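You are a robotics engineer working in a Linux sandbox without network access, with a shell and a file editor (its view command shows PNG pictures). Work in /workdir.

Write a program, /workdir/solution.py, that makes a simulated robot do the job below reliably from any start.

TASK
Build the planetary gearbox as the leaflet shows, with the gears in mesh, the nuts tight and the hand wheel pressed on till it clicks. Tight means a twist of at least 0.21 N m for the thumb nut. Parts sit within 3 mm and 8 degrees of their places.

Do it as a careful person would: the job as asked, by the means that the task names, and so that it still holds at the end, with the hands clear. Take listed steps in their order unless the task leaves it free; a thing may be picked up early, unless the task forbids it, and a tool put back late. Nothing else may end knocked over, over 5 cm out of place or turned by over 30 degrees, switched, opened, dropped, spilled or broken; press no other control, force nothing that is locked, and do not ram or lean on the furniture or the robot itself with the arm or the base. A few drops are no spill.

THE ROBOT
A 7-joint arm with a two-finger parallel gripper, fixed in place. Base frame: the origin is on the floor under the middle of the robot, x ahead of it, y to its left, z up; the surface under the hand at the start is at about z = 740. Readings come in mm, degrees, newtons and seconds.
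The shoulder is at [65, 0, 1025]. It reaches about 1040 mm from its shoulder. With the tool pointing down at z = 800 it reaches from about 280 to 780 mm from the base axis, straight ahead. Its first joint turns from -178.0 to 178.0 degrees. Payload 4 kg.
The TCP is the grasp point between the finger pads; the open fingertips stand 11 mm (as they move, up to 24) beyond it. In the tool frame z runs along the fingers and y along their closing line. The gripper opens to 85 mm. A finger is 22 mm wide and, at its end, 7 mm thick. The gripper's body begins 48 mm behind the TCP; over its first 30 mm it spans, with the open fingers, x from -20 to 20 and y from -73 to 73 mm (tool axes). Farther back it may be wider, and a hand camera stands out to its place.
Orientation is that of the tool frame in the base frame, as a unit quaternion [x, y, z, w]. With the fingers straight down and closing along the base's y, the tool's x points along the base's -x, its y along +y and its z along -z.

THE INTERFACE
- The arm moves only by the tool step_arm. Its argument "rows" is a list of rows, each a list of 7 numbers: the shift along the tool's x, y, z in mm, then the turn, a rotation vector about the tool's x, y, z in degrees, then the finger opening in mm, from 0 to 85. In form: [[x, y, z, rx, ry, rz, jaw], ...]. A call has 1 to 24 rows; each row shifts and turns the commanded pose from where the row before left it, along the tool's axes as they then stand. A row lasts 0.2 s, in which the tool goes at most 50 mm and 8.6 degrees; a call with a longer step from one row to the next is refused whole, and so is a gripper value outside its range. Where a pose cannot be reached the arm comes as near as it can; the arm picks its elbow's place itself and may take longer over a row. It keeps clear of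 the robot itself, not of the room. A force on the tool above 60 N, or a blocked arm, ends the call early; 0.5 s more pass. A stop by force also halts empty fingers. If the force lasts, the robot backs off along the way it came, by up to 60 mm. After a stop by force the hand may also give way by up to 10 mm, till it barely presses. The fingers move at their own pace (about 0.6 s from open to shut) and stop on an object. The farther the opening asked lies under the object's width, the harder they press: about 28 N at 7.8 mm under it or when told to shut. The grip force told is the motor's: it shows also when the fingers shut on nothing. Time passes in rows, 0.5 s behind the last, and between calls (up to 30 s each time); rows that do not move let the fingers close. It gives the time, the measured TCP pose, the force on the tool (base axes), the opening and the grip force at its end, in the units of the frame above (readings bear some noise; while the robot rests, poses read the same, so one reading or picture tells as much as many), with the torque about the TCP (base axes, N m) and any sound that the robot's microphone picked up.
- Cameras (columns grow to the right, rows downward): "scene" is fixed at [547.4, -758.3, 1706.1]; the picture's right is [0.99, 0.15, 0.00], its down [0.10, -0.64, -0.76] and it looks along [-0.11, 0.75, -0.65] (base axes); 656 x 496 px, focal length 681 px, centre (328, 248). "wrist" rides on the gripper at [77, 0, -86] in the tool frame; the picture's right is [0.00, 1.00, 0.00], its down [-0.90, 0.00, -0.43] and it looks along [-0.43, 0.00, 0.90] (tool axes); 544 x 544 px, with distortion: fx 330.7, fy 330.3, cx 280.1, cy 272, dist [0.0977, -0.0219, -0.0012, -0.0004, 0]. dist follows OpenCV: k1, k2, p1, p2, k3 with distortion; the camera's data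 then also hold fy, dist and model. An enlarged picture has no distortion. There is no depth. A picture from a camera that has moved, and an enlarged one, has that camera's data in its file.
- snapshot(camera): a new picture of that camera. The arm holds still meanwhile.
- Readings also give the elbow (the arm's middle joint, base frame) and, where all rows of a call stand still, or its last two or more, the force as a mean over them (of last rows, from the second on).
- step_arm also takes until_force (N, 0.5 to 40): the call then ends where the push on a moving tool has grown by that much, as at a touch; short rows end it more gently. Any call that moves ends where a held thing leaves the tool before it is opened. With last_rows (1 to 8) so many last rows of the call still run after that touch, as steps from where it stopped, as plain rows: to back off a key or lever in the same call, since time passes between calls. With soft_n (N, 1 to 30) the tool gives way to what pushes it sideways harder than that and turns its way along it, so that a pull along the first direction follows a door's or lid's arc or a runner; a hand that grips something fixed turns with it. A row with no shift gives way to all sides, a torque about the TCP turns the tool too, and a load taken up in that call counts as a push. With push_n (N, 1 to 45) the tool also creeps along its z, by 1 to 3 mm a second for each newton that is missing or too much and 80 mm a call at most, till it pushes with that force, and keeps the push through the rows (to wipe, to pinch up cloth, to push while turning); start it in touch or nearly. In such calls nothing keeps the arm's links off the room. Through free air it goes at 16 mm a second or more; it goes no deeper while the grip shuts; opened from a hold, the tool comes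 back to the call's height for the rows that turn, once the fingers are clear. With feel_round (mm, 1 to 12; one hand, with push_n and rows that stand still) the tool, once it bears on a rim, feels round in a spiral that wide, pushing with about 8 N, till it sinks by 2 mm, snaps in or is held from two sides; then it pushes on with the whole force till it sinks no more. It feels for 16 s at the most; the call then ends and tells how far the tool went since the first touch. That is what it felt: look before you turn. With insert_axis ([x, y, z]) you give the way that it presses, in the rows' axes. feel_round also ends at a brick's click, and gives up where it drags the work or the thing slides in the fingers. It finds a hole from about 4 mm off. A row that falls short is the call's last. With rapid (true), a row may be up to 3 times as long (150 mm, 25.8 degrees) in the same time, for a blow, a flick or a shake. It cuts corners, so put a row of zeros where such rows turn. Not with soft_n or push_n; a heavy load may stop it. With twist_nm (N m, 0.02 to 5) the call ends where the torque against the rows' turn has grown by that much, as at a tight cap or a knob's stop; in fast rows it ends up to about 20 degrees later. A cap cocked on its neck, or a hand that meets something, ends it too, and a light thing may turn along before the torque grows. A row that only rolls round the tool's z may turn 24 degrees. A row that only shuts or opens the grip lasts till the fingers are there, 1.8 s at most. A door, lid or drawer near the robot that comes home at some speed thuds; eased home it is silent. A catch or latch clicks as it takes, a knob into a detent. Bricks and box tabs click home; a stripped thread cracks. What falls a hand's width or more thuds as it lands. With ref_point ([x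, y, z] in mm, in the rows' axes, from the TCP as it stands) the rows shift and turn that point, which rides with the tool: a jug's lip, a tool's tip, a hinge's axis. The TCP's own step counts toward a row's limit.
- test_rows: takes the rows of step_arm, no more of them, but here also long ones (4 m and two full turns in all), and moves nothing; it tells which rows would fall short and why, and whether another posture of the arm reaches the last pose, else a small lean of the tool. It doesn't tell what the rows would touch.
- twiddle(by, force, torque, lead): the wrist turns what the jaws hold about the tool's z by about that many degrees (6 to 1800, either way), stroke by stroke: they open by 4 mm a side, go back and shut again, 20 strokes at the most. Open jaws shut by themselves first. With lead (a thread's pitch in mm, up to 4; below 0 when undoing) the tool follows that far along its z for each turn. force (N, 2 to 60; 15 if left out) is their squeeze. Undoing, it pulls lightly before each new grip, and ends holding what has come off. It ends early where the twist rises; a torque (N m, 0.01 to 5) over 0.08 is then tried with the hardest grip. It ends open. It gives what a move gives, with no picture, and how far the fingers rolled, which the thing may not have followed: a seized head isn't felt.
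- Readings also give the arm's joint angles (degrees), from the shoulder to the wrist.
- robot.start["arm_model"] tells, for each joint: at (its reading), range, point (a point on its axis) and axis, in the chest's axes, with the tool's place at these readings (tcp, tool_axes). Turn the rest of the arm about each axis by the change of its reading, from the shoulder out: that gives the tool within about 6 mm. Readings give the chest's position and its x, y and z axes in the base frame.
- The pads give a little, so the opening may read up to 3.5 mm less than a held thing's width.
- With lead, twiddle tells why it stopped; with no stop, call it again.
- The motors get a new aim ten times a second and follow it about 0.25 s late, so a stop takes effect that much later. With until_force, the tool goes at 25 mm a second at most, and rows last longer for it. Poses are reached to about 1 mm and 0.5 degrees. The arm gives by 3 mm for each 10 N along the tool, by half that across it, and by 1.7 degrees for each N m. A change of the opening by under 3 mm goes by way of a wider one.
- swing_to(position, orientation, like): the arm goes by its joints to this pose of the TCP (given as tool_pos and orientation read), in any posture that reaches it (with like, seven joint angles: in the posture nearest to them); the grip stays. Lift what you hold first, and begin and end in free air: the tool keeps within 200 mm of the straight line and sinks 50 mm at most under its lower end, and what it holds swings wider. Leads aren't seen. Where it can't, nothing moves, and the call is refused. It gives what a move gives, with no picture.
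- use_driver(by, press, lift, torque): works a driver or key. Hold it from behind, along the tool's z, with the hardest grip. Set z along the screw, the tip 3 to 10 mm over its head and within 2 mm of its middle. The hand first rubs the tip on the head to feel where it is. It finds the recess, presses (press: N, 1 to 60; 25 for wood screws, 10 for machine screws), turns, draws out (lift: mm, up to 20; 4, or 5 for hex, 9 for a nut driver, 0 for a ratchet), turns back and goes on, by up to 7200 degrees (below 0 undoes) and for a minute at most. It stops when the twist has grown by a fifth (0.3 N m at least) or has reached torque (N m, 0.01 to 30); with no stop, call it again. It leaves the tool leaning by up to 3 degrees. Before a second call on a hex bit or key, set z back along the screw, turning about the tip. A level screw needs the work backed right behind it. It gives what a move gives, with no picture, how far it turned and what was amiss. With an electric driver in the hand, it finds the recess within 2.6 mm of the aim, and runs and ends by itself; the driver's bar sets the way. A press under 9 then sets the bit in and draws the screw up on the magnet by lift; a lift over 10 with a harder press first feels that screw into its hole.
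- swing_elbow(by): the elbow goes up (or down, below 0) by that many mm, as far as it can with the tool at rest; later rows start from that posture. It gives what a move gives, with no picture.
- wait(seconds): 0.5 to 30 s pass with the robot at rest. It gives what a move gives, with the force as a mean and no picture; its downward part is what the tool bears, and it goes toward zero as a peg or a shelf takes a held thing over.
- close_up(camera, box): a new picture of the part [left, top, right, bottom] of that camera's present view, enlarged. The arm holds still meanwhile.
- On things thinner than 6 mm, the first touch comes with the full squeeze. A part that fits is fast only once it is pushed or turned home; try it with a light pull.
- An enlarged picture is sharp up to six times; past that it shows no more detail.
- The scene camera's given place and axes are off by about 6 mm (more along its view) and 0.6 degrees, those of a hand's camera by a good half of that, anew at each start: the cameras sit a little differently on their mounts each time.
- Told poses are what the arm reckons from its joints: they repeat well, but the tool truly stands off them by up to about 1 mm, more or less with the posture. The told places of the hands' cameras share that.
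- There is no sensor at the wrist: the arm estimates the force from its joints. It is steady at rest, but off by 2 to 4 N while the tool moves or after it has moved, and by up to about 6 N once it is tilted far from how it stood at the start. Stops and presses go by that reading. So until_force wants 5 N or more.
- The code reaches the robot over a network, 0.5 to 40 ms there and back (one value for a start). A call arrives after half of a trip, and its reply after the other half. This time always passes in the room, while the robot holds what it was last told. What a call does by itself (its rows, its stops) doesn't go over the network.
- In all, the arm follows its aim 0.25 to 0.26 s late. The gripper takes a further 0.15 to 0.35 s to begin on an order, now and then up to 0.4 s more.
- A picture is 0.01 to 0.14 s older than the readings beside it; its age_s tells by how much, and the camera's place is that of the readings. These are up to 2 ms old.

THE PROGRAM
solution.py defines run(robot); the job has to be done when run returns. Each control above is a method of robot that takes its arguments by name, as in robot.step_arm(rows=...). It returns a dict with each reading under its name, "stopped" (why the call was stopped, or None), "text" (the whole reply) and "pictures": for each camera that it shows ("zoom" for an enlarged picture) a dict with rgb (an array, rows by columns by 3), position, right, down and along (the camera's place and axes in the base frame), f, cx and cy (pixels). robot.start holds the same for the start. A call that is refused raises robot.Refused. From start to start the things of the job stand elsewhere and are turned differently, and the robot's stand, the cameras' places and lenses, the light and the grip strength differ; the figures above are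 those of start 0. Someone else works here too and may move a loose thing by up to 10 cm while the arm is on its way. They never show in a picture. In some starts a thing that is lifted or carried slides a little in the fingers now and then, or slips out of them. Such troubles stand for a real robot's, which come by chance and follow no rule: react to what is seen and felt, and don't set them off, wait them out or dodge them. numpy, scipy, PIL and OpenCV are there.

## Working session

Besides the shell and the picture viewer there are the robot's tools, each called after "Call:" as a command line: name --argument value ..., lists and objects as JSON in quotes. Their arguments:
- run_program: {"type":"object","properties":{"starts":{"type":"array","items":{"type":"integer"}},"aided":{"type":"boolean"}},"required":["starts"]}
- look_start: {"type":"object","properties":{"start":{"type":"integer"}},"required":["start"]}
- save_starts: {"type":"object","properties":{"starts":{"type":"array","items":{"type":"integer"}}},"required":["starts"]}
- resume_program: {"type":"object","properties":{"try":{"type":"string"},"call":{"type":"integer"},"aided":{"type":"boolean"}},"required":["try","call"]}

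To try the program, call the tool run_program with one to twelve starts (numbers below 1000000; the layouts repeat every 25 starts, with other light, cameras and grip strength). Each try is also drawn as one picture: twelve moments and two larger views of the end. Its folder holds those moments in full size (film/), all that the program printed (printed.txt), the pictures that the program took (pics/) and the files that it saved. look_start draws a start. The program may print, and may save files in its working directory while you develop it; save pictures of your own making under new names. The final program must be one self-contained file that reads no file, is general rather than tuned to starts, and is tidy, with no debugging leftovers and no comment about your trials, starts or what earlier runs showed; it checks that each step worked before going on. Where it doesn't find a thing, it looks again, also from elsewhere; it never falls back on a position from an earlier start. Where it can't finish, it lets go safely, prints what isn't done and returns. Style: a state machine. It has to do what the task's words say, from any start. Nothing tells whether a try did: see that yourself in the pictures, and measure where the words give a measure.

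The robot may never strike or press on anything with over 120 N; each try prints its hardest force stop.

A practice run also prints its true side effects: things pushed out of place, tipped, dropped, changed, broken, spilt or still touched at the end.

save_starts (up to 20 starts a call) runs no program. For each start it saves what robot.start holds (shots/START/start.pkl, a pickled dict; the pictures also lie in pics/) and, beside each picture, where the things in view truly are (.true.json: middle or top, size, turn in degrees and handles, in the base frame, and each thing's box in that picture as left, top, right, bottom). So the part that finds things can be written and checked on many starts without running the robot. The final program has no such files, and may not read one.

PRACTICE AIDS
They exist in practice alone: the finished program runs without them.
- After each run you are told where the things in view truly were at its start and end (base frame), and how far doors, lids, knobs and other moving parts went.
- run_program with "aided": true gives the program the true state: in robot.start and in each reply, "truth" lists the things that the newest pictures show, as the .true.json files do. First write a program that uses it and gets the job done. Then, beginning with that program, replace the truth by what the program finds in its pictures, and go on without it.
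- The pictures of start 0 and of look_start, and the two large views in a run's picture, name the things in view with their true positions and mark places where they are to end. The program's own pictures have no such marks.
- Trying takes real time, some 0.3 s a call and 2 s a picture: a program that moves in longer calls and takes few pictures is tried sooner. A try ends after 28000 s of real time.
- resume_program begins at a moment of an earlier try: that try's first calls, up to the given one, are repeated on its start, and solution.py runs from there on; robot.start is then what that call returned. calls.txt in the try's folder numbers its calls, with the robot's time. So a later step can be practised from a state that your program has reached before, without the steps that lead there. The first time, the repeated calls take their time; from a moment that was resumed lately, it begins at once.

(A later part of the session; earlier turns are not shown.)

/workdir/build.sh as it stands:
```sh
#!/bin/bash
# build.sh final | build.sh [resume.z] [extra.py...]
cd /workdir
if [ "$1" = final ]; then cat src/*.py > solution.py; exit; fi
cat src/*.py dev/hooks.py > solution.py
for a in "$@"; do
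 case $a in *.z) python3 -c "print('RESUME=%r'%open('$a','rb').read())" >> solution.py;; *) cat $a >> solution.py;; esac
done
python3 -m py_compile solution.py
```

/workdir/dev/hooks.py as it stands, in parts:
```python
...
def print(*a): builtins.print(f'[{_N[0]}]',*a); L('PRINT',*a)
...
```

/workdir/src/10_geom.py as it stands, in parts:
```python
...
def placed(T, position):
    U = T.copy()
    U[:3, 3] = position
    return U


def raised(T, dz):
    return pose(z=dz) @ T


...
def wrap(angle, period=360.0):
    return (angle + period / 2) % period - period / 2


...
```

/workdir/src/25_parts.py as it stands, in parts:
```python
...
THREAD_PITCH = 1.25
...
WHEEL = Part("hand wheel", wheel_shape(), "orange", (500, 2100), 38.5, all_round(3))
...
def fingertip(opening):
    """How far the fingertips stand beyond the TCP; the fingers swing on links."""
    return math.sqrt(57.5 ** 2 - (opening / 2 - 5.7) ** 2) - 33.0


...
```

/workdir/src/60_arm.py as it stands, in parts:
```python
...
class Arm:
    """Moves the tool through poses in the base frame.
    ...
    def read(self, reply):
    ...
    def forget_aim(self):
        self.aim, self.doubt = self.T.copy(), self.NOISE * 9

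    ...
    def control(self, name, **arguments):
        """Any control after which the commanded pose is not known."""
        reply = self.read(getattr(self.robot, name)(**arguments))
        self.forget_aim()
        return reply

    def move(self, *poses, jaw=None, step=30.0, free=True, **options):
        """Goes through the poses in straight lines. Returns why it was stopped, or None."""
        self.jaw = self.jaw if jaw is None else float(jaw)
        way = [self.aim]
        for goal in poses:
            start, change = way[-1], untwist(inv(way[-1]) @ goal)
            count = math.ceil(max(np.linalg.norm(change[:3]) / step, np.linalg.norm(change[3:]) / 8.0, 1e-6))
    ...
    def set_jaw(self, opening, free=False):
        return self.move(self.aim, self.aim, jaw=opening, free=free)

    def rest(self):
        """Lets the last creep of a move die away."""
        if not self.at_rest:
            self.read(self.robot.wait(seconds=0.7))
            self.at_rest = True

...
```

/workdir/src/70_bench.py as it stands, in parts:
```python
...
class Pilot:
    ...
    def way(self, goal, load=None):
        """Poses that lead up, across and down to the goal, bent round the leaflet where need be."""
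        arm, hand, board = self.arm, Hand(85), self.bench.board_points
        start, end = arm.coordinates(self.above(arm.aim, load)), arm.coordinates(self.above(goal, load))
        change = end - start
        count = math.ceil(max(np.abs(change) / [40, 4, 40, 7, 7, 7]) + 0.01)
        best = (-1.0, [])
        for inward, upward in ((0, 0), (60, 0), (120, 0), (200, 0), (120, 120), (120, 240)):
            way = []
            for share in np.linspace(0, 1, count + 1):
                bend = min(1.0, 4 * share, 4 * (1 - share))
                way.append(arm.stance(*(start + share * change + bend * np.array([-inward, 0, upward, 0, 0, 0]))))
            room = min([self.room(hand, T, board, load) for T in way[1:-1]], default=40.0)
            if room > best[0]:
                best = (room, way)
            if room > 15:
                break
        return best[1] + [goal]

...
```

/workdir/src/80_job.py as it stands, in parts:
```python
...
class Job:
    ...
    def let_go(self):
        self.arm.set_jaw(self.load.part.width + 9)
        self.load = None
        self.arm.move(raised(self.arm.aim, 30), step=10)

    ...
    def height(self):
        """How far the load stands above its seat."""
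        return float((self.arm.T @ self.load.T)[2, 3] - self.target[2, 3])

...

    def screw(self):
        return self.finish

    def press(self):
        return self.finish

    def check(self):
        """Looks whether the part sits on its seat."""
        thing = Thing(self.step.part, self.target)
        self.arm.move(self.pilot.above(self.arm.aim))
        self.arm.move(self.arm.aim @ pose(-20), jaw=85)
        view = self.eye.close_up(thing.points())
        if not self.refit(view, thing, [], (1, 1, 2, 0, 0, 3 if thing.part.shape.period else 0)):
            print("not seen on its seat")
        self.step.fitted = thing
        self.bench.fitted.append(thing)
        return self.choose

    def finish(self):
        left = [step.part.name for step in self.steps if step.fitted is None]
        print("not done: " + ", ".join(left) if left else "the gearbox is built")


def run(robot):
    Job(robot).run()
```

```bash
cd /workdir && cat runs/011_start0/dev.log | cut -c1-520
```

```text
[448] STATE screw (13, 'thumb nut') real 1
[449]   twiddle {'by': 1800, 'lead': 1.25, 'force': 15, 'torque': 0.15} t=697.0 [326.8, 488.6, 840.4] F [-1.6, 1.7, -0.5] M [-0.25, -0.35, -0.24] w 41.1 0.0 q [81, 48, 36, 81, -29, 60, -176] mean force: [-1.5, 1.51, -0.45] | fingers rolled: 790.0 | strokes: 5
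[450] run [{'name': 'thumb nut', 'centre': [327.0, 489.0, 818.0], 'size': [28.0, 28.0, 14.0], 'yaw': 150.0, 'tilt': 0, 'foot_top_z': [811.0, 825.0]}, {'name': 'thumb nut', 'centre': [714.0, 125.0, 747.0], 'size': [28.0, 28.0, 14.0], 'yaw': 35.0, 'tilt': 0, 'foot_top_z': [740.0, 754.0]}, {'name': 'thumb nut', 'centre': [417.0, 221.0, 747.0], 'size': [28.0, 28.0, 14.0], 'yaw': -63.0, 'tilt': 0, 'foot_top_z': [740.0, 754.0]}] real 27
[451]   twiddle {'by': 1800, 'lead': 1.25, 'force': 15, 'torque': 0.15} t=768.9 [327.1, 489.0, 836.6] F [-2.4, 1.5, -2.5] M [-0.18, -0.46, -0.14] w 41.1 0.0 q [82, 49, 37, 80, -30, 62, -176] mean force: [-2.07, 0.97, -3.28] | fingers rolled: 900.0 | strokes: 6
[452] run [{'name': 'thumb nut', 'centre': [327.0, 489.0, 815.0], 'size': [28.0, 28.0, 14.0], 'yaw': -30.0, 'tilt': 0, 'foot_top_z': [808.0, 822.0]}, {'name': 'thumb nut', 'centre': [714.0, 125.0, 747.0], 'size': [28.0, 28.0, 14.0], 'yaw': 35.0, 'tilt': 0, 'foot_top_z': [740.0, 754.0]}, {'name': 'thumb nut', 'centre': [417.0, 221.0, 747.0], 'size': [28.0, 28.0, 14.0], 'yaw': -63.0, 'tilt': 0, 'foot_top_z': [740.0, 754.0]}] real 60
[453]   twiddle {'by': 1800, 'lead': 1.25, 'force': 15, 'torque': 0.15} t=820.7 [327.0, 489.3, 835.6] F [-1.8, 2.1, -1.1] M [-0.36, -0.42, -0.07] w 41.1 0.0 q [65, 45, 5, 78, -2, 57, -68] mean force: [-1.52, 1.81, -1.26] | fingers rolled: 451.0 | strokes: 5 | stopped: the twist at the wrist rose to the torque asked for
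[454] run [{'name': 'thumb nut', 'centre': [327.0, 489.0, 813.0], 'size': [28.0, 28.0, 14.0], 'yaw': -142.0, 'tilt': 0, 'foot_top_z': [806.0, 820.0]}, {'name': 'thumb nut', 'centre': [714.0, 125.0, 747.0], 'size': [28.0, 28.0, 14.0], 'yaw': 35.0, 'tilt': 0, 'foot_top_z': [740.0, 754.0]}, {'name': 'thumb nut', 'centre': [417.0, 221.0, 747.0], 'size': [28.0, 28.0, 14.0], 'yaw': -63.0, 'tilt': 0, 'foot_top_z': [740.0, 754.0]}] real 92
[455]   twiddle {'by': 120, 'lead': 1.25, 'force': 15, 'torque': 0.21} t=832.7 [327.0, 489.2, 835.7] F [-1.7, 1.8, -1.8] M [-0.3, -0.25, -0.2] w 41.1 0.0 q [65, 45, 6, 79, -4, 57, -73] mean force: [-1.64, 1.91, -1.45] | fingers rolled: 1.0 | strokes: 2 | stopped: the twist at the wrist rose to the torque asked for
[456] 0.21 [{'name': 'thumb nut', 'centre': [327.0, 489.0, 813.0], 'size': [28.0, 28.0, 14.0], 'yaw': -149.0, 'tilt': 0, 'foot_top_z': [806.0, 820.0]}, {'name': 'thumb nut', 'centre': [714.0, 125.0, 747.0], 'size': [28.0, 28.0, 14.0], 'yaw': 35.0, 'tilt': 0, 'foot_top_z': [740.0, 754.0]}, {'name': 'thumb nut', 'centre': [417.0, 221.0, 747.0], 'size': [28.0, 28.0, 14.0], 'yaw': -63.0, 'tilt': 0, 'foot_top_z': [740.0, 754.0]}] real 101
[457]   twiddle {'by': 120, 'lead': 1.25, 'force': 15, 'torque': 0.21} t=844.5 [327.3, 489.1, 835.8] F [-2.2, 0.6, -2.2] M [-0.1, -0.48, -0.16] w 41.1 0.0 q [66, 45, 7, 79, -4, 56, -74] mean force: [-2.21, 0.88, -2.45] | fingers rolled: 1.0 | strokes: 2 | stopped: the twist at the wrist rose to the torque asked for
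[458] 0.21 [{'name': 'thumb nut', 'centre': [327.0, 489.0, 813.0], 'size': [28.0, 28.0, 14.0], 'yaw': -151.0, 'tilt': 0, 'foot_top_z': [806.0, 820.0]}, {'name': 'thumb nut', 'centre': [714.0, 125.0, 747.0], 'size': [28.0, 28.0, 14.0], 'yaw': 35.0, 'tilt': 0, 'foot_top_z': [740.0, 754.0]}, {'name': 'thumb nut', 'centre': [417.0, 221.0, 747.0], 'size': [28.0, 28.0, 14.0], 'yaw': -63.0, 'tilt': 0, 'foot_top_z': [740.0, 754.0]}] real 111
[459]   twiddle {'by': 120, 'lead': 1.25, 'force': 15, 'torque': 0.3} t=856.4 [327.2, 489.1, 835.9] F [-1.6, 1.3, -0.7] M [-0.33, -0.46, -0.1] w 41.1 0.1 q [66, 45, 8, 79, -6, 56, -80] mean force: [-1.63, 1.09, -0.73] | fingers rolled: 1.0 | strokes: 2 | stopped: the twist at the wrist rose to the torque asked for
[460] 0.3 [{'name': 'thumb nut', 'centre': [327.0, 489.0, 813.0], 'size': [28.0, 28.0, 14.0], 'yaw': -158.0, 'tilt': 0, 'foot_top_z': [806.0, 820.0]}, {'name': 'thumb nut', 'centre': [714.0, 125.0, 747.0], 'size': [28.0, 28.0, 14.0], 'yaw': 35.0, 'tilt': 0, 'foot_top_z': [740.0, 754.0]}, {'name': 'thumb nut', 'centre': [417.0, 221.0, 747.0], 'size': [28.0, 28.0, 14.0], 'yaw': -63.0, 'tilt': 0, 'foot_top_z': [740.0, 754.0]}] real 120
[461]   twiddle {'by': 120, 'lead': 1.25, 'force': 15, 'torque': 0.3} t=868.0 [326.7, 489.4, 836.0] F [-0.3, 1.7, -0.5] M [-0.39, -0.22, -0.18] w 41.1 0.1 q [67, 45, 10, 79, -7, 57, -84] mean force: [-0.67, 1.67, 0.11] | fingers rolled: 2.0 | strokes: 2 | stopped: the twist at the wrist rose to the torque asked for
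[462] 0.3 [{'name': 'thumb nut', 'centre': [327.0, 489.0, 813.0], 'size': [28.0, 28.0, 14.0], 'yaw': -161.0, 'tilt': 0, 'foot_top_z': [806.0, 820.0]}, {'name': 'thumb nut', 'centre': [714.0, 125.0, 747.0], 'size': [28.0, 28.0, 14.0], 'yaw': 35.0, 'tilt': 0, 'foot_top_z': [740.0, 754.0]}, {'name': 'thumb nut', 'centre': [417.0, 221.0, 747.0], 'size': [28.0, 28.0, 14.0], 'yaw': -63.0, 'tilt': 0, 'foot_top_z': [740.0, 754.0]}] real 129
[463]   twiddle {'by': 120, 'lead': 1.25, 'force': 15, 'torque': 0.4} t=893.9 [326.8, 489.2, 835.9] F [-1.7, 0.3, 0.1] M [-0.16, -0.4, -0.21] w 41.1 0.1 q [67, 45, 10, 79, -7, 56, -84] mean force: [-2.21, 0.64, -0.01] | fingers rolled: 120.0 | strokes: 4
[464] 0.4 [{'name': 'thumb nut', 'centre': [327.0, 489.0, 813.0], 'size': [28.0, 28.0, 14.0], 'yaw': -162.0, 'tilt': 0, 'foot_top_z': [806.0, 820.0]}, {'name': 'thumb nut', 'centre': [714.0, 125.0, 747.0], 'size': [28.0, 28.0, 14.0], 'yaw': 35.0, 'tilt': 0, 'foot_top_z': [740.0, 754.0]}, {'name': 'thumb nut', 'centre': [417.0, 221.0, 747.0], 'size': [28.0, 28.0, 14.0], 'yaw': -63.0, 'tilt': 0, 'foot_top_z': [740.0, 754.0]}] real 149
[465]   twiddle {'by': 120, 'lead': 1.25, 'force': 15, 'torque': 0.5} t=912.5 [327.1, 489.0, 835.9] F [-3.2, 0.9, -1.5] M [-0.11, -0.72, -0.23] w 41.5 0.0 q [67, 45, 9, 80, -6, 56, -83] mean force: [-3.19, 0.87, -1.43] | fingers rolled: 120.0 | strokes: 3
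[466] 0.5 [{'name': 'thumb nut', 'centre': [327.0, 489.0, 813.0], 'size': [28.0, 28.0, 14.0], 'yaw': -163.0, 'tilt': 0, 'foot_top_z': [806.0, 820.0]}, {'name': 'thumb nut', 'centre': [714.0, 125.0, 747.0], 'size': [28.0, 28.0, 14.0], 'yaw': 35.0, 'tilt': 0, 'foot_top_z': [740.0, 754.0]}, {'name': 'thumb nut', 'centre': [417.0, 221.0, 747.0], 'size': [28.0, 28.0, 14.0], 'yaw': -63.0, 'tilt': 0, 'foot_top_z': [740.0, 754.0]}] real 164
[467]   twiddle {'by': 120, 'lead': 1.25, 'force': 15, 'torque': 0.5} t=932.0 [327.1, 489.0, 836.0] F [-2.3, 0.4, -0.2] M [-0.08, -0.46, -0.2] w 41.5 0.1 q [67, 45, 9, 80, -6, 56, -83] mean force: [-2.48, 0.28, -0.27] | fingers rolled: 120.0 | strokes: 3
[468] 0.5 [{'name': 'thumb nut', 'centre': [327.0, 489.0, 813.0], 'size': [28.0, 28.0, 14.0], 'yaw': -164.0, 'tilt': 0, 'foot_top_z': [806.0, 820.0]}, {'name': 'thumb nut', 'centre': [714.0, 125.0, 747.0], 'size': [28.0, 28.0, 14.0], 'yaw': 35.0, 'tilt': 0, 'foot_top_z': [740.0, 754.0]}, {'name': 'thumb nut', 'centre': [417.0, 221.0, 747.0], 'size': [28.0, 28.0, 14.0], 'yaw': -63.0, 'tilt': 0, 'foot_top_z': [740.0, 754.0]}] real 179
[469]   twiddle {'by': 120, 'lead': 1.25, 'force': 15, 'torque': 0.7} t=951.1 [326.6, 489.1, 836.8] F [-2.6, 2.9, -1.2] M [-0.48, -0.5, -0.2] w 41.5 0.0 q [67, 45, 9, 80, -6, 56, -82] mean force: [-2.97, 2.84, -1.23] | fingers rolled: 120.0 | strokes: 3
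[470] 0.7 [{'name': 'thumb nut', 'centre': [327.0, 489.0, 813.0], 'size': [28.0, 28.0, 14.0], 'yaw': -165.0, 'tilt': 0, 'foot_top_z': [806.0, 820.0]}, {'name': 'thumb nut', 'centre': [714.0, 125.0, 747.0], 'size': [28.0, 28.0, 14.0], 'yaw': 35.0, 'tilt': 0, 'foot_top_z': [740.0, 754.0]}, {'name': 'thumb nut', 'centre': [417.0, 221.0, 747.0], 'size': [28.0, 28.0, 14.0], 'yaw': -63.0, 'tilt': 0, 'foot_top_z': [740.0, 754.0]}] real 195
[471]   twiddle {'by': 120, 'lead': 1.25, 'force': 15, 'torque': 1.0} t=968.7 [326.6, 489.1, 837.1] F [-0.9, 1.5, -0.2] M [-0.12, -0.29, -0.16] w 41.5 0.0 q [67, 45, 9, 80, -6, 56, -82] mean force: [-1.1, 1.49, -0.43] | fingers rolled: 120.0 | strokes: 3
[472] 1.0 [{'name': 'thumb nut', 'centre': [327.0, 489.0, 813.0], 'size': [28.0, 28.0, 14.0], 'yaw': -165.0, 'tilt': 0, 'foot_top_z': [806.0, 820.0]}, {'name': 'thumb nut', 'centre': [714.0, 125.0, 747.0], 'size': [28.0, 28.0, 14.0], 'yaw': 35.0, 'tilt': 0, 'foot_top_z': [740.0, 754.0]}, {'name': 'thumb nut', 'centre': [417.0, 221.0, 747.0], 'size': [28.0, 28.0, 14.0], 'yaw': -63.0, 'tilt': 0, 'foot_top_z': [740.0, 754.0]}] real 207
[473]   twiddle {'by': 120, 'lead': 1.25, 'force': 15, 'torque': 1.5} t=985.3 [326.3, 489.0, 837.1] F [-2.3, 2.2, -0.5] M [-0.23, -0.58, -0.12] w 41.5 0.0 q [67, 44, 9, 80, -6, 55, -82] mean force: [-1.98, 2.0, -0.34] | fingers rolled: 120.0 | strokes: 3
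[474] 1.5 [{'name': 'thumb nut', 'centre': [327.0, 489.0, 813.0], 'size': [28.0, 28.0, 14.0], 'yaw': -166.0, 'tilt': 0, 'foot_top_z': [806.0, 820.0]}, {'name': 'thumb nut', 'centre': [714.0, 125.0, 747.0], 'size': [28.0, 28.0, 14.0], 'yaw': 35.0, 'tilt': 0, 'foot_top_z': [740.0, 754.0]}, {'name': 'thumb nut', 'centre': [417.0, 221.0, 747.0], 'size': [28.0, 28.0, 14.0], 'yaw': -63.0, 'tilt': 0, 'foot_top_z': [740.0, 754.0]}] real 220
[475]   mv4  t=986.7 [326.6, 489.8, 876.9] F [-1.5, 0.5, -1.3] M [-0.14, -0.42, -0.24] w 41.5 0.0 q [67, 42, 9, 78, -6, 61, -82] 
[476]   wait ['mean force: [-1.93, 0.9, -1.41]']
```

```bash
cd /workdir
python3 - <<'E'
p='/workdir/src/60_arm.py'; s=open(p).read()
s=s.replace("""        reply = self.read(getattr(self.robot, name)(**arguments))
        self.forget_aim()
        return reply
""","""        reply = self.read(getattr(self.robot, name)(**arguments))
        self.forget_aim()
        return reply

    def screw(self, by, torque):
        \"\"\"Turns a nut, which leaves the fingers open. Says whether the twist rose to the torque.\"\"\"
        reply = self.control("twiddle", by=by, torque=torque, lead=math.copysign(THREAD_PITCH, by))
        self.jaw = self.width
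        return "torque asked for" in (reply["stopped"] or "")
""")
open(p,'w').write(s)
p='/workdir/src/70_bench.py'; s=open(p).read()
s=s.replace("""        change = end - start
""","""        wound = arm.reply["joint angles"][6]
        start[3] = wound + wrap(start[3] - wound)
        change = end - start
""")
open(p,'w').write(s)
p='/workdir/src/80_job.py'; s=open(p).read()
s=s.replace("""    def screw(self):
        return self.finish

    def press(self):
        return self.finish
""","""    def screw(self):
        \"\"\"Runs the nut down its stud and tightens it.\"\"\"
        arm, self.load = self.arm, None
        any(arm.screw(900, 0.15) for _ in range(4))
        tight = any(arm.screw(45, torque) for torque in (0.31, 0.27, 0.24, 0.22))
        arm.move(raised(arm.aim, 30), step=10)
        if not tight:
            print("nut not tight")
        return self.check

    def press(self):
        \"\"\"Pushes the wheel home with the shut fingertips.\"\"\"
        arm = self.arm
        top = self.target[2, 3] + self.height() + WHEEL.shape.height
        self.let_go()
        goal = placed(arm.aim, [*self.target[:2, 3], top + fingertip(8)])
        arm.move(raised(goal, 8), jaw=8)
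        arm.set_jaw(8, free=True)
        for force in (10, 10, 10, 10):
            arm.move(raised(arm.aim, -20), step=1.0, until_force=force, free=False)
            arm.rest()
        arm.move(raised(arm.aim, 30), step=10)
        return self.check
""")
open(p,'w').write(s)
E
./build.sh
```

```text
(no output)
```

Call:
run_program --starts '[25,26,27,28,29,30,31,32]' --aided true

```text
start 25: the program ran to its end; ended at 199 s after 135 calls; force stops 0; side effects: none; picture: runs/012_start25/film.png
truly, at the start (base frame, mm): planet carrier middle [272.0, 249.0, 759.0], turned 28.0 degrees; ring gear middle [218.0, 629.0, 748.0], turned 100.0 degrees; sun gear middle [-80.0, 690.0, 773.0], turned 26.0 degrees; bearing bridge middle [625.0, 336.0, 744.0], turned 137.0 degrees; planet gear middle [102.0, 446.0, 755.0], turned -49.0 degrees; planet bush middle [531.0, -20.0, 755.0], turned -143.0 degrees; spacer middle [389.0, 268.0, 750.0], turned 162.0 degrees; planet gear middle [163.0, 399.0, 755.0], turned 108.0 degrees; planet bush middle [593.0, 170.0, 755.0], turned 98.0 degrees; spacer middle [230.0, 344.0, 750.0], turned 84.0 degrees; planet gear middle [110.0, 783.0, 755.0], turned -163.0 degrees; planet bush middle [653.0, -55.0, 755.0], turned -126.0 degrees; spacer middle [511.0, 399.0, 750.0], turned 176.0 degrees; thumb nut middle [368.0, 167.0, 747.0], turned -41.0 degrees; thumb nut middle [714.0, 125.0, 747.0], turned 35.0 degrees; thumb nut middle [417.0, 221.0, 747.0], turned -63.0 degrees
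truly, at the end (base frame, mm): planet carrier middle [272.0, 249.0, 759.0], turned 28.0 degrees; ring gear middle [218.0, 629.0, 748.0], turned 100.0 degrees; sun gear middle [-80.0, 690.0, 773.0], turned 26.0 degrees; bearing bridge middle [625.0, 336.0, 744.0], turned 137.0 degrees; planet gear middle [102.0, 446.0, 755.0], turned -49.0 degrees; planet bush middle [531.0, -20.0, 755.0], turned -143.0 degrees; spacer middle [389.0, 268.0, 750.0], turned 162.0 degrees; planet gear middle [163.0, 399.0, 755.0], turned 108.0 degrees; planet bush middle [593.0, 170.0, 755.0], turned 98.0 degrees; spacer middle [230.0, 344.0, 750.0], turned 84.0 degrees; planet gear middle [110.0, 783.0, 755.0], turned -163.0 degrees; planet bush middle [653.0, -55.0, 755.0], turned -126.0 degrees; spacer middle [511.0, 399.0, 750.0], turned 176.0 degrees; thumb nut middle [368.0, 167.0, 747.0], turned -41.0 degrees; thumb nut middle [714.0, 125.0, 747.0], turned 35.0 degrees; thumb nut middle [417.0, 221.0, 747.0], turned -63.0 degrees
[45] base plate not recognised
[90] base plate not recognised
[135] base plate not recognised
[135] not done: planet carrier, planet bush, planet bush, planet bush, ring gear, planet gear, planet gear, planet gear, sun gear, spacer, spacer, spacer, bearing bridge, thumb nut, thumb nut, thumb nut, hand wheel

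start 26: the program ran to its end; ended at 1291 s after 527 calls; force stops 0; side effects: none; picture: runs/012_start26/film.png
truly, at the start (base frame, mm): planet carrier middle [285.0, 330.0, 759.0], turned -94.0 degrees; ring gear middle [339.0, 604.0, 748.0], turned 148.0 degrees; sun gear middle [142.0, 567.0, 773.0], turned 74.0 degrees; bearing bridge middle [667.0, 251.0, 744.0], turned 39.0 degrees; planet gear middle [212.0, 470.0, 755.0], turned 154.0 degrees; planet bush middle [762.0, 160.0, 755.0], turned 18.0 degrees; spacer middle [293.0, 216.0, 750.0], turned -178.0 degrees; planet gear middle [29.0, 559.0, 755.0], turned 135.0 degrees; planet bush middle [623.0, 2.0, 755.0], turned -87.0 degrees; spacer middle [221.0, 397.0, 750.0], turned 107.0 degrees; planet gear middle [205.0, 756.0, 755.0], turned 64.0 degrees; planet bush middle [640.0, -104.0, 755.0], turned 144.0 degrees; spacer middle [573.0, -86.0, 750.0], turned -151.0 degrees; thumb nut middle [823.0, 63.0, 747.0], turned 30.0 degrees; thumb nut middle [560.0, 12.0, 747.0], turned 3.0 degrees; thumb nut middle [412.0, 117.0, 747.0], turned 55.0 degrees
truly, at the end (base frame, mm): planet carrier middle [455.0, 302.0, 771.0], turned -167.0 degrees; ring gear middle [462.0, 309.0, 769.0], turned 75.0 degrees; sun gear middle [453.0, 311.0, 795.0], turned -8.0 degrees; bearing bridge middle [471.0, 307.0, 802.0], turned 75.0 degrees; planet gear middle [479.0, 336.0, 776.0], turned 110.0 degrees; planet bush middle [461.0, 276.0, 776.0], turned 90.0 degrees; spacer middle [434.0, 383.0, 787.0], turned 147.0 degrees; planet gear middle [418.0, 322.0, 776.0], turned 49.0 degrees; planet bush middle [479.0, 335.0, 776.0], turned -57.0 degrees; spacer middle [524.0, 292.0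, 787.0], turned 131.0 degrees; planet gear middle [461.0, 276.0, 776.0], turned 79.0 degrees; planet bush middle [419.0, 322.0, 776.0], turned 166.0 degrees; spacer middle [401.0, 259.0, 787.0], turned -93.0 degrees; thumb nut middle [400.0, 259.0, 813.0], turned 33.0 degrees; thumb nut middle [524.0, 292.0, 813.0], turned 162.0 degrees; thumb nut middle [433.0, 383.0, 813.0], turned -48.0 degrees
[527] the gearbox is built

start 27: the program ran to its end; ended at 1281 s after 510 calls; force stops 0; side effects: none; picture: runs/012_start27/film.png
truly, at the start (base frame, mm): planet carrier middle [280.0, 667.0, 759.0], turned -8.0 degrees; ring gear middle [86.0, 610.0, 748.0], turned -46.0 degrees; sun gear middle [248.0, 844.0, 773.0], turned 7.0 degrees; bearing bridge middle [496.0, 307.0, 744.0], turned 58.0 degrees; planet gear middle [-27.0, 713.0, 755.0], turned 169.0 degrees; planet bush middle [305.0, 238.0, 755.0], turned 139.0 degrees; spacer middle [396.0, 592.0, 750.0], turned -103.0 degrees; planet gear middle [-105.0, 652.0, 755.0], turned -50.0 degrees; planet bush middle [615.0, 23.0, 755.0], turned 78.0 degrees; spacer middle [338.0, 310.0, 750.0], turned -32.0 degrees; planet gear middle [130.0, 395.0, 755.0], turned -171.0 degrees; planet bush middle [262.0, 323.0, 755.0], turned 103.0 degrees; spacer middle [418.0, 203.0, 750.0], turned 125.0 degrees; thumb nut middle [537.0, 30.0, 747.0], turned -15.0 degrees; thumb nut middle [464.0, 27.0, 747.0], turned 2.0 degrees; thumb nut middle [404.0, 114.0, 747.0], turned -121.0 degrees
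truly, at the end (base frame, mm): planet carrier middle [302.0, 455.0, 771.0], turned 77.0 degrees; ring gear middle [308.0, 461.0, 769.0], turned -165.0 degrees; sun gear middle [311.0, 452.0, 795.0], turned 9.0 degrees; bearing bridge middle [328.0, 448.0, 802.0], turned 75.0 degrees; planet gear middle [321.0, 418.0, 776.0], turned 160.0 degrees; planet bush middle [335.0, 479.0, 776.0], turned 174.0 degrees; spacer middle [258.0, 401.0, 787.0], turned -40.0 degrees; planet gear middle [275.0, 460.0, 776.0], turned -139.0 degrees; planet bush middle [321.0, 418.0, 776.0], turned 159.0 degrees; spacer middle [383.0, 434.0, 787.0], turned -88.0 degrees; planet gear middle [335.0, 479.0, 776.0], turned 161.0 degrees; planet bush middle [276.0, 460.0, 776.0], turned 79.0 degrees; spacer middle [292.0, 524.0, 787.0], turned 98.0 degrees; thumb nut middle [259.0, 400.0, 813.0], turned 178.0 degrees; thumb nut middle [382.0, 434.0, 813.0], turned 148.0 degrees; thumb nut middle [292.0, 524.0, 813.0], turned -77.0 degrees
[510] the gearbox is built

start 28: the program ran to its end; ended at 1325 s after 543 calls; force stops 0; side effects: none; picture: runs/012_start28/film.png
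truly, at the start (base frame, mm): planet carrier middle [141.0, 544.0, 759.0], turned -9.0 degrees; ring gear middle [329.0, 594.0, 748.0], turned 35.0 degrees; sun gear middle [91.0, 706.0, 773.0], turned 174.0 degrees; bearing bridge middle [758.0, 136.0, 744.0], turned -43.0 degrees; planet gear middle [18.0, 616.0, 755.0], turned -27.0 degrees; planet bush middle [541.0, 192.0, 755.0], turned 132.0 degrees; spacer middle [507.0, 50.0, 750.0], turned -138.0 degrees; planet gear middle [214.0, 667.0, 755.0], turned 151.0 degrees; planet bush middle [561.0, 28.0, 755.0], turned 143.0 degrees; spacer middle [304.0, 340.0, 750.0], turned 144.0 degrees; planet gear middle [312.0, 870.0, 755.0], turned -150.0 degrees; planet bush middle [244.0, 351.0, 755.0], turned 64.0 degrees; spacer middle [542.0, 127.0, 750.0], turned -19.0 degrees; thumb nut middle [646.0, 66.0, 747.0], turned 1.0 degrees; thumb nut middle [532.0, 348.0, 747.0], turned -51.0 degrees; thumb nut middle [642.0, 430.0, 747.0], turned 0.0 degrees
truly, at the end (base frame, mm): planet carrier middle [423.0, 424.0, 771.0], turned -44.0 degrees; ring gear middle [410.0, 411.0, 769.0], turned -45.0 degrees; sun gear middle [418.0, 417.0, 795.0], turned -177.0 degrees; bearing bridge middle [404.0, 405.0, 802.0], turned -45.0 degrees; planet gear middle [442.0, 444.0, 776.0], turned -76.0 degrees; planet bush middle [427.0, 383.0, 776.0], turned -173.0 degrees; spacer middle [489.0, 398.0, 787.0], turned -68.0 degrees; planet gear middle [382.0, 426.0, 776.0], turned 14.0 degrees; planet bush middle [382.0, 426.0, 776.0], turned 167.0 degrees; spacer middle [398.0, 489.0, 787.0], turned 103.0 degrees; planet gear middle [427.0, 382.0, 776.0], turned -136.0 degrees; planet bush middle [442.0, 443.0, 776.0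], turned 58.0 degrees; spacer middle [365.0, 365.0, 787.0], turned 15.0 degrees; thumb nut middle [489.0, 398.0, 813.0], turned 128.0 degrees; thumb nut middle [398.0, 489.0, 813.0], turned -107.0 degrees; thumb nut middle [365.0, 365.0, 813.0], turned -10.0 degrees
[112] planet bush: stuck 24.6 mm above its seat
[168] ring gear: stuck 1.5 mm above its seat
[543] the gearbox is built

start 29: the program ran to its end; ended at 205 s after 135 calls; force stops 0; side effects: none; picture: runs/012_start29/film.png
truly, at the start (base frame, mm): planet carrier middle [199.0, 413.0, 759.0], turned 145.0 degrees; ring gear middle [309.0, 545.0, 748.0], turned -78.0 degrees; sun gear middle [172.0, 725.0, 773.0], turned -125.0 degrees; bearing bridge middle [867.0, 68.0, 744.0], turned -25.0 degrees; planet gear middle [88.0, 446.0, 755.0], turned -72.0 degrees; planet bush middle [324.0, 158.0, 755.0], turned 9.0 degrees; spacer middle [232.0, 277.0, 750.0], turned -14.0 degrees; planet gear middle [118.0, 578.0, 755.0], turned 4.0 degrees; planet bush middle [569.0, 296.0, 755.0], turned -113.0 degrees; spacer middle [613.0, 194.0, 750.0], turned 145.0 degrees; planet gear middle [84.0, 661.0, 755.0], turned 141.0 degrees; planet bush middle [374.0, 125.0, 755.0], turned -161.0 degrees; spacer middle [302.0, 203.0, 750.0], turned -118.0 degrees; thumb nut middle [501.0, 78.0, 747.0], turned 69.0 degrees; thumb nut middle [462.0, 20.0, 747.0], turned -110.0 degrees; thumb nut middle [693.0, 256.0, 747.0], turned -106.0 degrees
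truly, at the end (base frame, mm): planet carrier middle [199.0, 413.0, 759.0], turned 145.0 degrees; ring gear middle [309.0, 545.0, 748.0], turned -78.0 degrees; sun gear middle [172.0, 725.0, 773.0], turned -125.0 degrees; bearing bridge middle [867.0, 68.0, 744.0], turned -25.0 degrees; planet gear middle [88.0, 446.0, 755.0], turned -72.0 degrees; planet bush middle [324.0, 158.0, 755.0], turned 9.0 degrees; spacer middle [232.0, 277.0, 750.0], turned -14.0 degrees; planet gear middle [118.0, 578.0, 755.0], turned 4.0 degrees; planet bush middle [569.0, 296.0, 755.0], turned -113.0 degrees; spacer middle [613.0, 194.0, 750.0], turned 145.0 degrees; planet gear middle [84.0, 661.0, 755.0], turned 141.0 degrees; planet bush middle [374.0, 125.0, 755.0], turned -161.0 degrees; spacer middle [302.0, 203.0, 750.0], turned -118.0 degrees; thumb nut middle [501.0, 78.0, 747.0], turned 69.0 degrees; thumb nut middle [462.0, 20.0, 747.0], turned -110.0 degrees; thumb nut middle [693.0, 256.0, 747.0], turned -106.0 degrees
[45] base plate not recognised
[90] base plate not recognised
[135] base plate not recognised
[135] not done: planet carrier, planet bush, planet bush, planet bush, ring gear, planet gear, planet gear, planet gear, sun gear, spacer, spacer, spacer, bearing bridge, thumb nut, thumb nut, thumb nut, hand wheel

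start 30: the program ran to its end; ended at 200 s after 135 calls; force stops 0; side effects: none; picture: runs/012_start30/film.png
truly, at the start (base frame, mm): planet carrier middle [139.0, 493.0, 759.0], turned 12.0 degrees; ring gear middle [263.0, 639.0, 748.0], turned -149.0 degrees; sun gear middle [-5.0, 574.0, 773.0], turned 14.0 degrees; bearing bridge middle [653.0, 348.0, 744.0], turned -4.0 degrees; planet gear middle [144.0, 867.0, 755.0], turned -13.0 degrees; planet bush middle [624.0, 64.0, 755.0], turned -95.0 degrees; spacer middle [207.0, 401.0, 750.0], turned -135.0 degrees; planet gear middle [58.0, 748.0, 755.0], turned 168.0 degrees; planet bush middle [487.0, 552.0, 755.0], turned -57.0 degrees; spacer middle [487.0, 318.0, 750.0], turned -78.0 degrees; planet gear middle [53.0, 654.0, 755.0], turned -49.0 degrees; planet bush middle [527.0, 92.0, 755.0], turned -56.0 degrees; spacer middle [511.0, 140.0, 750.0], turned 113.0 degrees; thumb nut middle [448.0, 124.0, 747.0], turned 36.0 degrees; thumb nut middle [690.0, 135.0, 747.0], turned -179.0 degrees; thumb nut middle [527.0, 514.0, 747.0], turned -32.0 degrees
truly, at the end (base frame, mm): planet carrier middle [139.0, 493.0, 759.0], turned 12.0 degrees; ring gear middle [263.0, 639.0, 748.0], turned -149.0 degrees; bearing bridge middle [653.0, 348.0, 744.0], turned -4.0 degrees; planet gear middle [144.0, 867.0, 755.0], turned -13.0 degrees; planet bush middle [624.0, 64.0, 755.0], turned -95.0 degrees; spacer middle [207.0, 401.0, 750.0], turned -135.0 degrees; planet bush middle [487.0, 552.0, 755.0], turned -57.0 degrees; spacer middle [487.0, 318.0, 750.0], turned -78.0 degrees; planet bush middle [527.0, 92.0, 755.0], turned -56.0 degrees; spacer middle [511.0,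 140.0, 750.0], turned 113.0 degrees; thumb nut middle [448.0, 124.0, 747.0], turned 36.0 degrees; thumb nut middle [690.0, 135.0, 747.0], turned -179.0 degrees; thumb nut middle [527.0, 514.0, 747.0], turned -32.0 degrees; hand wheel middle [764.0, 178.0, 749.0], turned -129.0 degrees; leaflet middle [553.0, 732.0, 873.0], turned -56.0 degrees
[45] base plate not recognised
[90] base plate not recognised
[135] base plate not recognised
[135] not done: planet carrier, planet bush, planet bush, planet bush, ring gear, planet gear, planet gear, planet gear, sun gear, spacer, spacer, spacer, bearing bridge, thumb nut, thumb nut, thumb nut, hand wheel

start 31: the program ran to its end; ended at 206 s after 135 calls; force stops 0; side effects: none; picture: runs/012_start31/film.png
truly, at the start (base frame, mm): planet carrier middle [99.0, 575.0, 759.0], turned 33.0 degrees; ring gear middle [268.0, 657.0, 748.0], turned -54.0 degrees; sun gear middle [14.0, 759.0, 773.0], turned 53.0 degrees; bearing bridge middle [575.0, 291.0, 744.0], turned -69.0 degrees; planet gear middle [210.0, 372.0, 755.0], turned -49.0 degrees; planet bush middle [458.0, 140.0, 755.0], turned 94.0 degrees; spacer middle [720.0, 195.0, 750.0], turned 102.0 degrees; planet gear middle [177.0, 482.0, 755.0], turned -3.0 degrees; planet bush middle [492.0, 553.0, 755.0], turned 129.0 degrees; spacer middle [297.0, 262.0, 750.0], turned 168.0 degrees; planet gear middle [-42.0, 620.0, 755.0], turned 85.0 degrees; planet bush middle [291.0, 350.0, 755.0], turned -128.0 degrees; spacer middle [333.0, 302.0, 750.0], turned -107.0 degrees; thumb nut middle [432.0, 192.0, 747.0], turned 122.0 degrees; thumb nut middle [632.0, 108.0, 747.0], turned 153.0 degrees; thumb nut middle [558.0, 129.0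, 747.0], turned -8.0 degrees
truly, at the end (base frame, mm): planet carrier middle [99.0, 575.0, 759.0], turned 33.0 degrees; ring gear middle [268.0, 657.0, 748.0], turned -54.0 degrees; sun gear middle [14.0, 759.0, 773.0], turned 53.0 degrees; bearing bridge middle [575.0, 291.0, 744.0], turned -69.0 degrees; planet gear middle [210.0, 372.0, 755.0], turned -49.0 degrees; planet bush middle [458.0, 140.0, 755.0], turned 94.0 degrees; spacer middle [720.0, 195.0, 750.0], turned 102.0 degrees; planet gear middle [177.0, 482.0, 755.0], turned -3.0 degrees; planet bush middle [492.0, 553.0, 755.0], turned 129.0 degrees; spacer middle [297.0, 262.0, 750.0], turned 168.0 degrees; planet gear middle [-42.0, 620.0, 755.0], turned 85.0 degrees; planet bush middle [291.0, 350.0, 755.0], turned -128.0 degrees; spacer middle [333.0, 302.0, 750.0], turned -107.0 degrees; thumb nut middle [432.0, 192.0, 747.0], turned 122.0 degrees; thumb nut middle [632.0, 108.0, 747.0], turned 153.0 degrees; thumb nut middle [558.0, 129.0, 747.0], turned -8.0 degrees
[45] base plate not recognised
[90] base plate not recognised
[135] base plate not recognised
[135] not done: planet carrier, planet bush, planet bush, planet bush, ring gear, planet gear, planet gear, planet gear, sun gear, spacer, spacer, spacer, bearing bridge, thumb nut, thumb nut, thumb nut, hand wheel

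start 32: the program ran to its end; ended at 489 s after 351 calls; force stops 0; side effects: none; picture: runs/012_start32/film.png
truly, at the start (base frame, mm): planet carrier middle [285.0, 221.0, 759.0], turned 46.0 degrees; ring gear middle [121.0, 431.0, 748.0], turned -162.0 degrees; sun gear middle [249.0, 600.0, 773.0], turned 73.0 degrees; bearing bridge middle [668.0, 223.0, 744.0], turned 151.0 degrees; planet gear middle [232.0, 336.0, 755.0], turned 93.0 degrees; planet bush middle [452.0, 116.0, 755.0], turned 97.0 degrees; spacer middle [570.0, 298.0, 750.0], turned 93.0 degrees; planet gear middle [63.0, 672.0, 755.0], turned -51.0 degrees; planet bush middle [555.0, 26.0, 755.0], turned 121.0 degrees; spacer middle [626.0, -29.0, 750.0], turned -160.0 degrees; planet gear middle [242.0, 813.0, 755.0], turned -111.0 degrees; planet bush middle [426.0, 78.0, 755.0], turned 109.0 degrees; spacer middle [467.0, 33.0, 750.0], turned 124.0 degrees; thumb nut middle [757.0, 3.0, 747.0], turned -93.0 degrees; thumb nut middle [733.0, 78.0, 747.0], turned -60.0 degrees; thumb nut middle [571.0, 113.0, 747.0], turned -150.0 degrees
truly, at the end (base frame, mm): planet carrier middle [424.0, 353.0, 771.0], turned -45.0 degrees; ring gear middle [121.0, 431.0, 748.0], turned -162.0 degrees; bearing bridge middle [668.0, 223.0, 744.0], turned 151.0 degrees; planet gear middle [232.0, 336.0, 755.0], turned 93.0 degrees; planet bush middle [383.0, 356.0, 776.0], turned 84.0 degrees; spacer middle [570.0, 298.0, 750.0], turned 93.0 degrees; planet bush middle [427.0, 312.0, 776.0], turned -170.0 degrees; spacer middle [626.0, -29.0, 750.0], turned -160.0 degrees; planet gear middle [242.0, 813.0, 755.0], turned -111.0 degrees; planet bush middle [443.0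, 372.0, 776.0], turned 149.0 degrees; spacer middle [467.0, 33.0, 750.0], turned 124.0 degrees; thumb nut middle [757.0, 3.0, 747.0], turned -93.0 degrees; thumb nut middle [733.0, 78.0, 747.0], turned -60.0 degrees; thumb nut middle [571.0, 113.0, 747.0], turned -150.0 degrees; hand wheel middle [389.0, 169.0, 749.0], turned 10.0 degrees
[141] ring gear: none in sight
[171] ring gear: none in sight
[201] ring gear: none in sight
[231] ring gear: none in sight
[261] ring gear: none in sight
[291] ring gear: none in sight
[321] ring gear: none in sight
[351] ring gear: none in sight
[351] not done: ring gear, planet gear, planet gear, planet gear, sun gear, spacer, spacer, spacer, bearing bridge, thumb nut, thumb nut, thumb nut, hand wheel
```

```bash
cd /workdir && nproc && for s in 26 27 28; do echo == $s; grep -A22 "STATE insert (16" runs/012_start$s/dev.log | sed -E 's/ M \[[^]]*\]//; s/ q \[[^]]*\]//' | cut -c1-200 | grep -v "^.*STATE [cf]" | head -17; done
```

```text
2
== 26
[508] STATE insert (16, 'hand wheel') real 703
[508]    load [ 0.15  0.39 25.08  0.03  0.47 -0.  ] target [  0.   0.   0.   0.   0. -10.]
[509]   mv2  t=1263.7 [453.5, 311.9, 863.1] F [1.5, 0.3, -1.9] w 39.4 22.9 
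[510]   mv10 {'until_force': 9} t=1266.2 [453.6, 312.0, 842.9] F [-0.5, 0.5, 6.3] w 39.4 22.8 
[510] STATE press (16, 'hand wheel') real 706
[511]   mv2  t=1268.6 [453.4, 311.7, 843.1] F [0.1, 0.7, -0.8] w 47.9 0.0 mean force: [-0.11, 0.7, -0.43]
[512]   mv3  t=1269.8 [453.0, 311.6, 869.3] F [-0.1, 1.0, -0.4] w 47.9 0.0 
[513]   mv1  t=1270.9 [453.0, 311.6, 869.3] F [0.2, 0.9, -0.2] w 8.2 0.2 
[514]   mv2  t=1271.8 [453.0, 311.6, 869.3] F [0.3, 0.7, -0.8] w 8.2 0.0 mean force: [0.19, 0.78, -0.49]
[515]   mv21 {'until_force': 10} t=1275.4 [453.9, 311.7, 860.7] F [-0.5, -0.9, 0.9] w 8.2 0.1 heard: snap | stopped in row 15: TOUCH
[516]   wait ['mean force: [-0.53, -0.78, 0.69]']
[517]   mv20 {'until_force': 10} t=1278.5 [453.9, 311.5, 860.7] F [-0.4, 0.2, 1.7] w 8.2 0.1 stopped in row 7: TOUCH
[518]   wait ['mean force: [-0.16, -0.04, 1.32]']
[519]   mv20 {'until_force': 10} t=1282.0 [453.5, 311.5, 860.7] F [-0.7, 0.1, 0.7] w 8.2 0.0 stopped in row 8: TOUCH
[520]   wait ['mean force: [-0.74, 0.68, 0.16]']
[521]   mv20 {'until_force': 10} t=1285.2 [453.9, 311.8, 860.7] F [-0.4, -0.6, 0.5] w 8.2 0.0 stopped in row 7: TOUCH
[522]   wait ['mean force: [-0.43, -0.66, 0.28]']
== 27
[491] STATE insert (16, 'hand wheel') real 675
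[491]    load [ 1.24 -0.57 24.73  0.34  0.53 -0.  ] target [ 0.    0.    0.    0.    0.   -0.01]
[492]   mv2  t=1253.5 [309.9, 451.0, 862.5] F [1.5, -0.2, 0.1] w 39.2 36.3 
[493]   mv10 {'until_force': 9} t=1256.0 [310.1, 451.4, 842.6] F [0.3, -1.2, 5.0] w 39.2 36.8 
[493] STATE press (16, 'hand wheel') real 678
[494]   mv2  t=1257.8 [310.1, 451.3, 842.7] F [1.3, 0.7, 0.7] w 48.0 0.0 mean force: [1.44, 0.75, 1.02]
[495]   mv4  t=1259.1 [309.7, 451.5, 870.1] F [1.1, 0.6, -1.8] w 48.0 0.1 
[496]   mv1  t=1260.3 [309.7, 451.9, 870.3] F [0.1, -0.5, -0.9] w 8.0 0.0 
[497]   mv2  t=1261.2 [309.5, 452.3, 870.1] F [0.5, -0.4, -1.3] w 8.0 0.0 mean force: [0.39, -0.26, -1.02]
[498]   mv20 {'until_force': 10} t=1265.2 [310.1, 452.2, 859.5] F [1.1, -0.1, -0.8] w 8.0 0.1 heard: snap | stopped in row 17: TOUCH
[499]   wait ['mean force: [0.95, -0.26, 0.42]']
[500]   mv20 {'until_force': 10} t=1268.8 [310.1, 452.6, 859.3] F [-0.6, 0.6, 0.3] w 8.0 0.0 stopped in row 9: TOUCH
[501]   wait ['mean force: [-0.47, 0.46, -0.42]']
[502]   mv20 {'until_force': 10} t=1272.2 [310.0, 452.3, 859.3] F [1.3, 0.9, -0.5] w 8.0 0.1 stopped in row 8: TOUCH
[503]   wait ['mean force: [1.62, -0.35, 0.37]']
[504]   mv21 {'until_force': 10} t=1275.4 [309.9, 452.6, 859.4] F [0.7, -1.2, 0.7] w 8.0 0.1 stopped in row 7: TOUCH
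[505]   wait ['mean force: [1.05, -0.62, 0.36]']
== 28
[524] STATE insert (16, 'hand wheel') real 691
[524]    load [-0.12  0.34 25.06 -0.04  0.51  0.  ] target [ 0.    0.    0.    0.    0.   -0.01]
[525]   mv2  t=1298.0 [418.0, 417.1, 862.7] F [-1.3, 0.4, -0.8] w 38.8 41.6 
[526]   mv10 {'until_force': 9} t=1300.5 [418.5, 417.9, 842.8] F [-1.1, 0.5, 5.6] w 38.8 41.8 
[526] STATE press (16, 'hand wheel') real 694
[527]   mv2  t=1302.2 [418.3, 417.7, 843.0] F [-0.5, 0.5, 0.5] w 47.6 0.1 mean force: [-0.47, 0.58, 0.67]
[528]   mv4  t=1303.6 [417.6, 417.2, 870.3] F [-0.5, 1.0, -0.2] w 47.6 0.0 
[529]   mv1  t=1304.7 [417.7, 417.1, 870.3] F [-0.3, 1.3, 0.0] w 7.7 0.0 
[530]   mv2  t=1305.6 [417.7, 417.1, 870.3] F [-0.3, 1.2, 0.1] w 7.7 0.0 mean force: [-0.29, 1.23, 0.04]
[531]   mv20 {'until_force': 10} t=1309.6 [418.4, 417.4, 860.3] F [-1.4, 0.5, 1.7] w 7.7 0.0 heard: snap | stopped in row 17: TOUCH
[532]   wait ['mean force: [-1.39, 0.48, 1.42]']
[533]   mv21 {'until_force': 10} t=1313.0 [418.4, 417.5, 860.3] F [-1.7, 0.6, 0.9] w 7.7 0.0 stopped in row 8: TOUCH
[534]   wait ['mean force: [-1.67, 0.65, 0.44]']
[535]   mv21 {'until_force': 10} t=1316.4 [418.5, 417.5, 860.3] F [-2.2, 1.4, 0.7] w 7.7 0.1 stopped in row 8: TOUCH
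[536]   wait ['mean force: [-2.1, 1.49, 0.39]']
[537]   mv21 {'until_force': 10} t=1319.6 [417.7, 417.1, 860.6] F [-2.0, 0.7, 1.0] w 7.7 0.1 stopped in row 7: TOUCH
[538]   wait ['mean force: [-1.96, 0.83, 0.46]']
```

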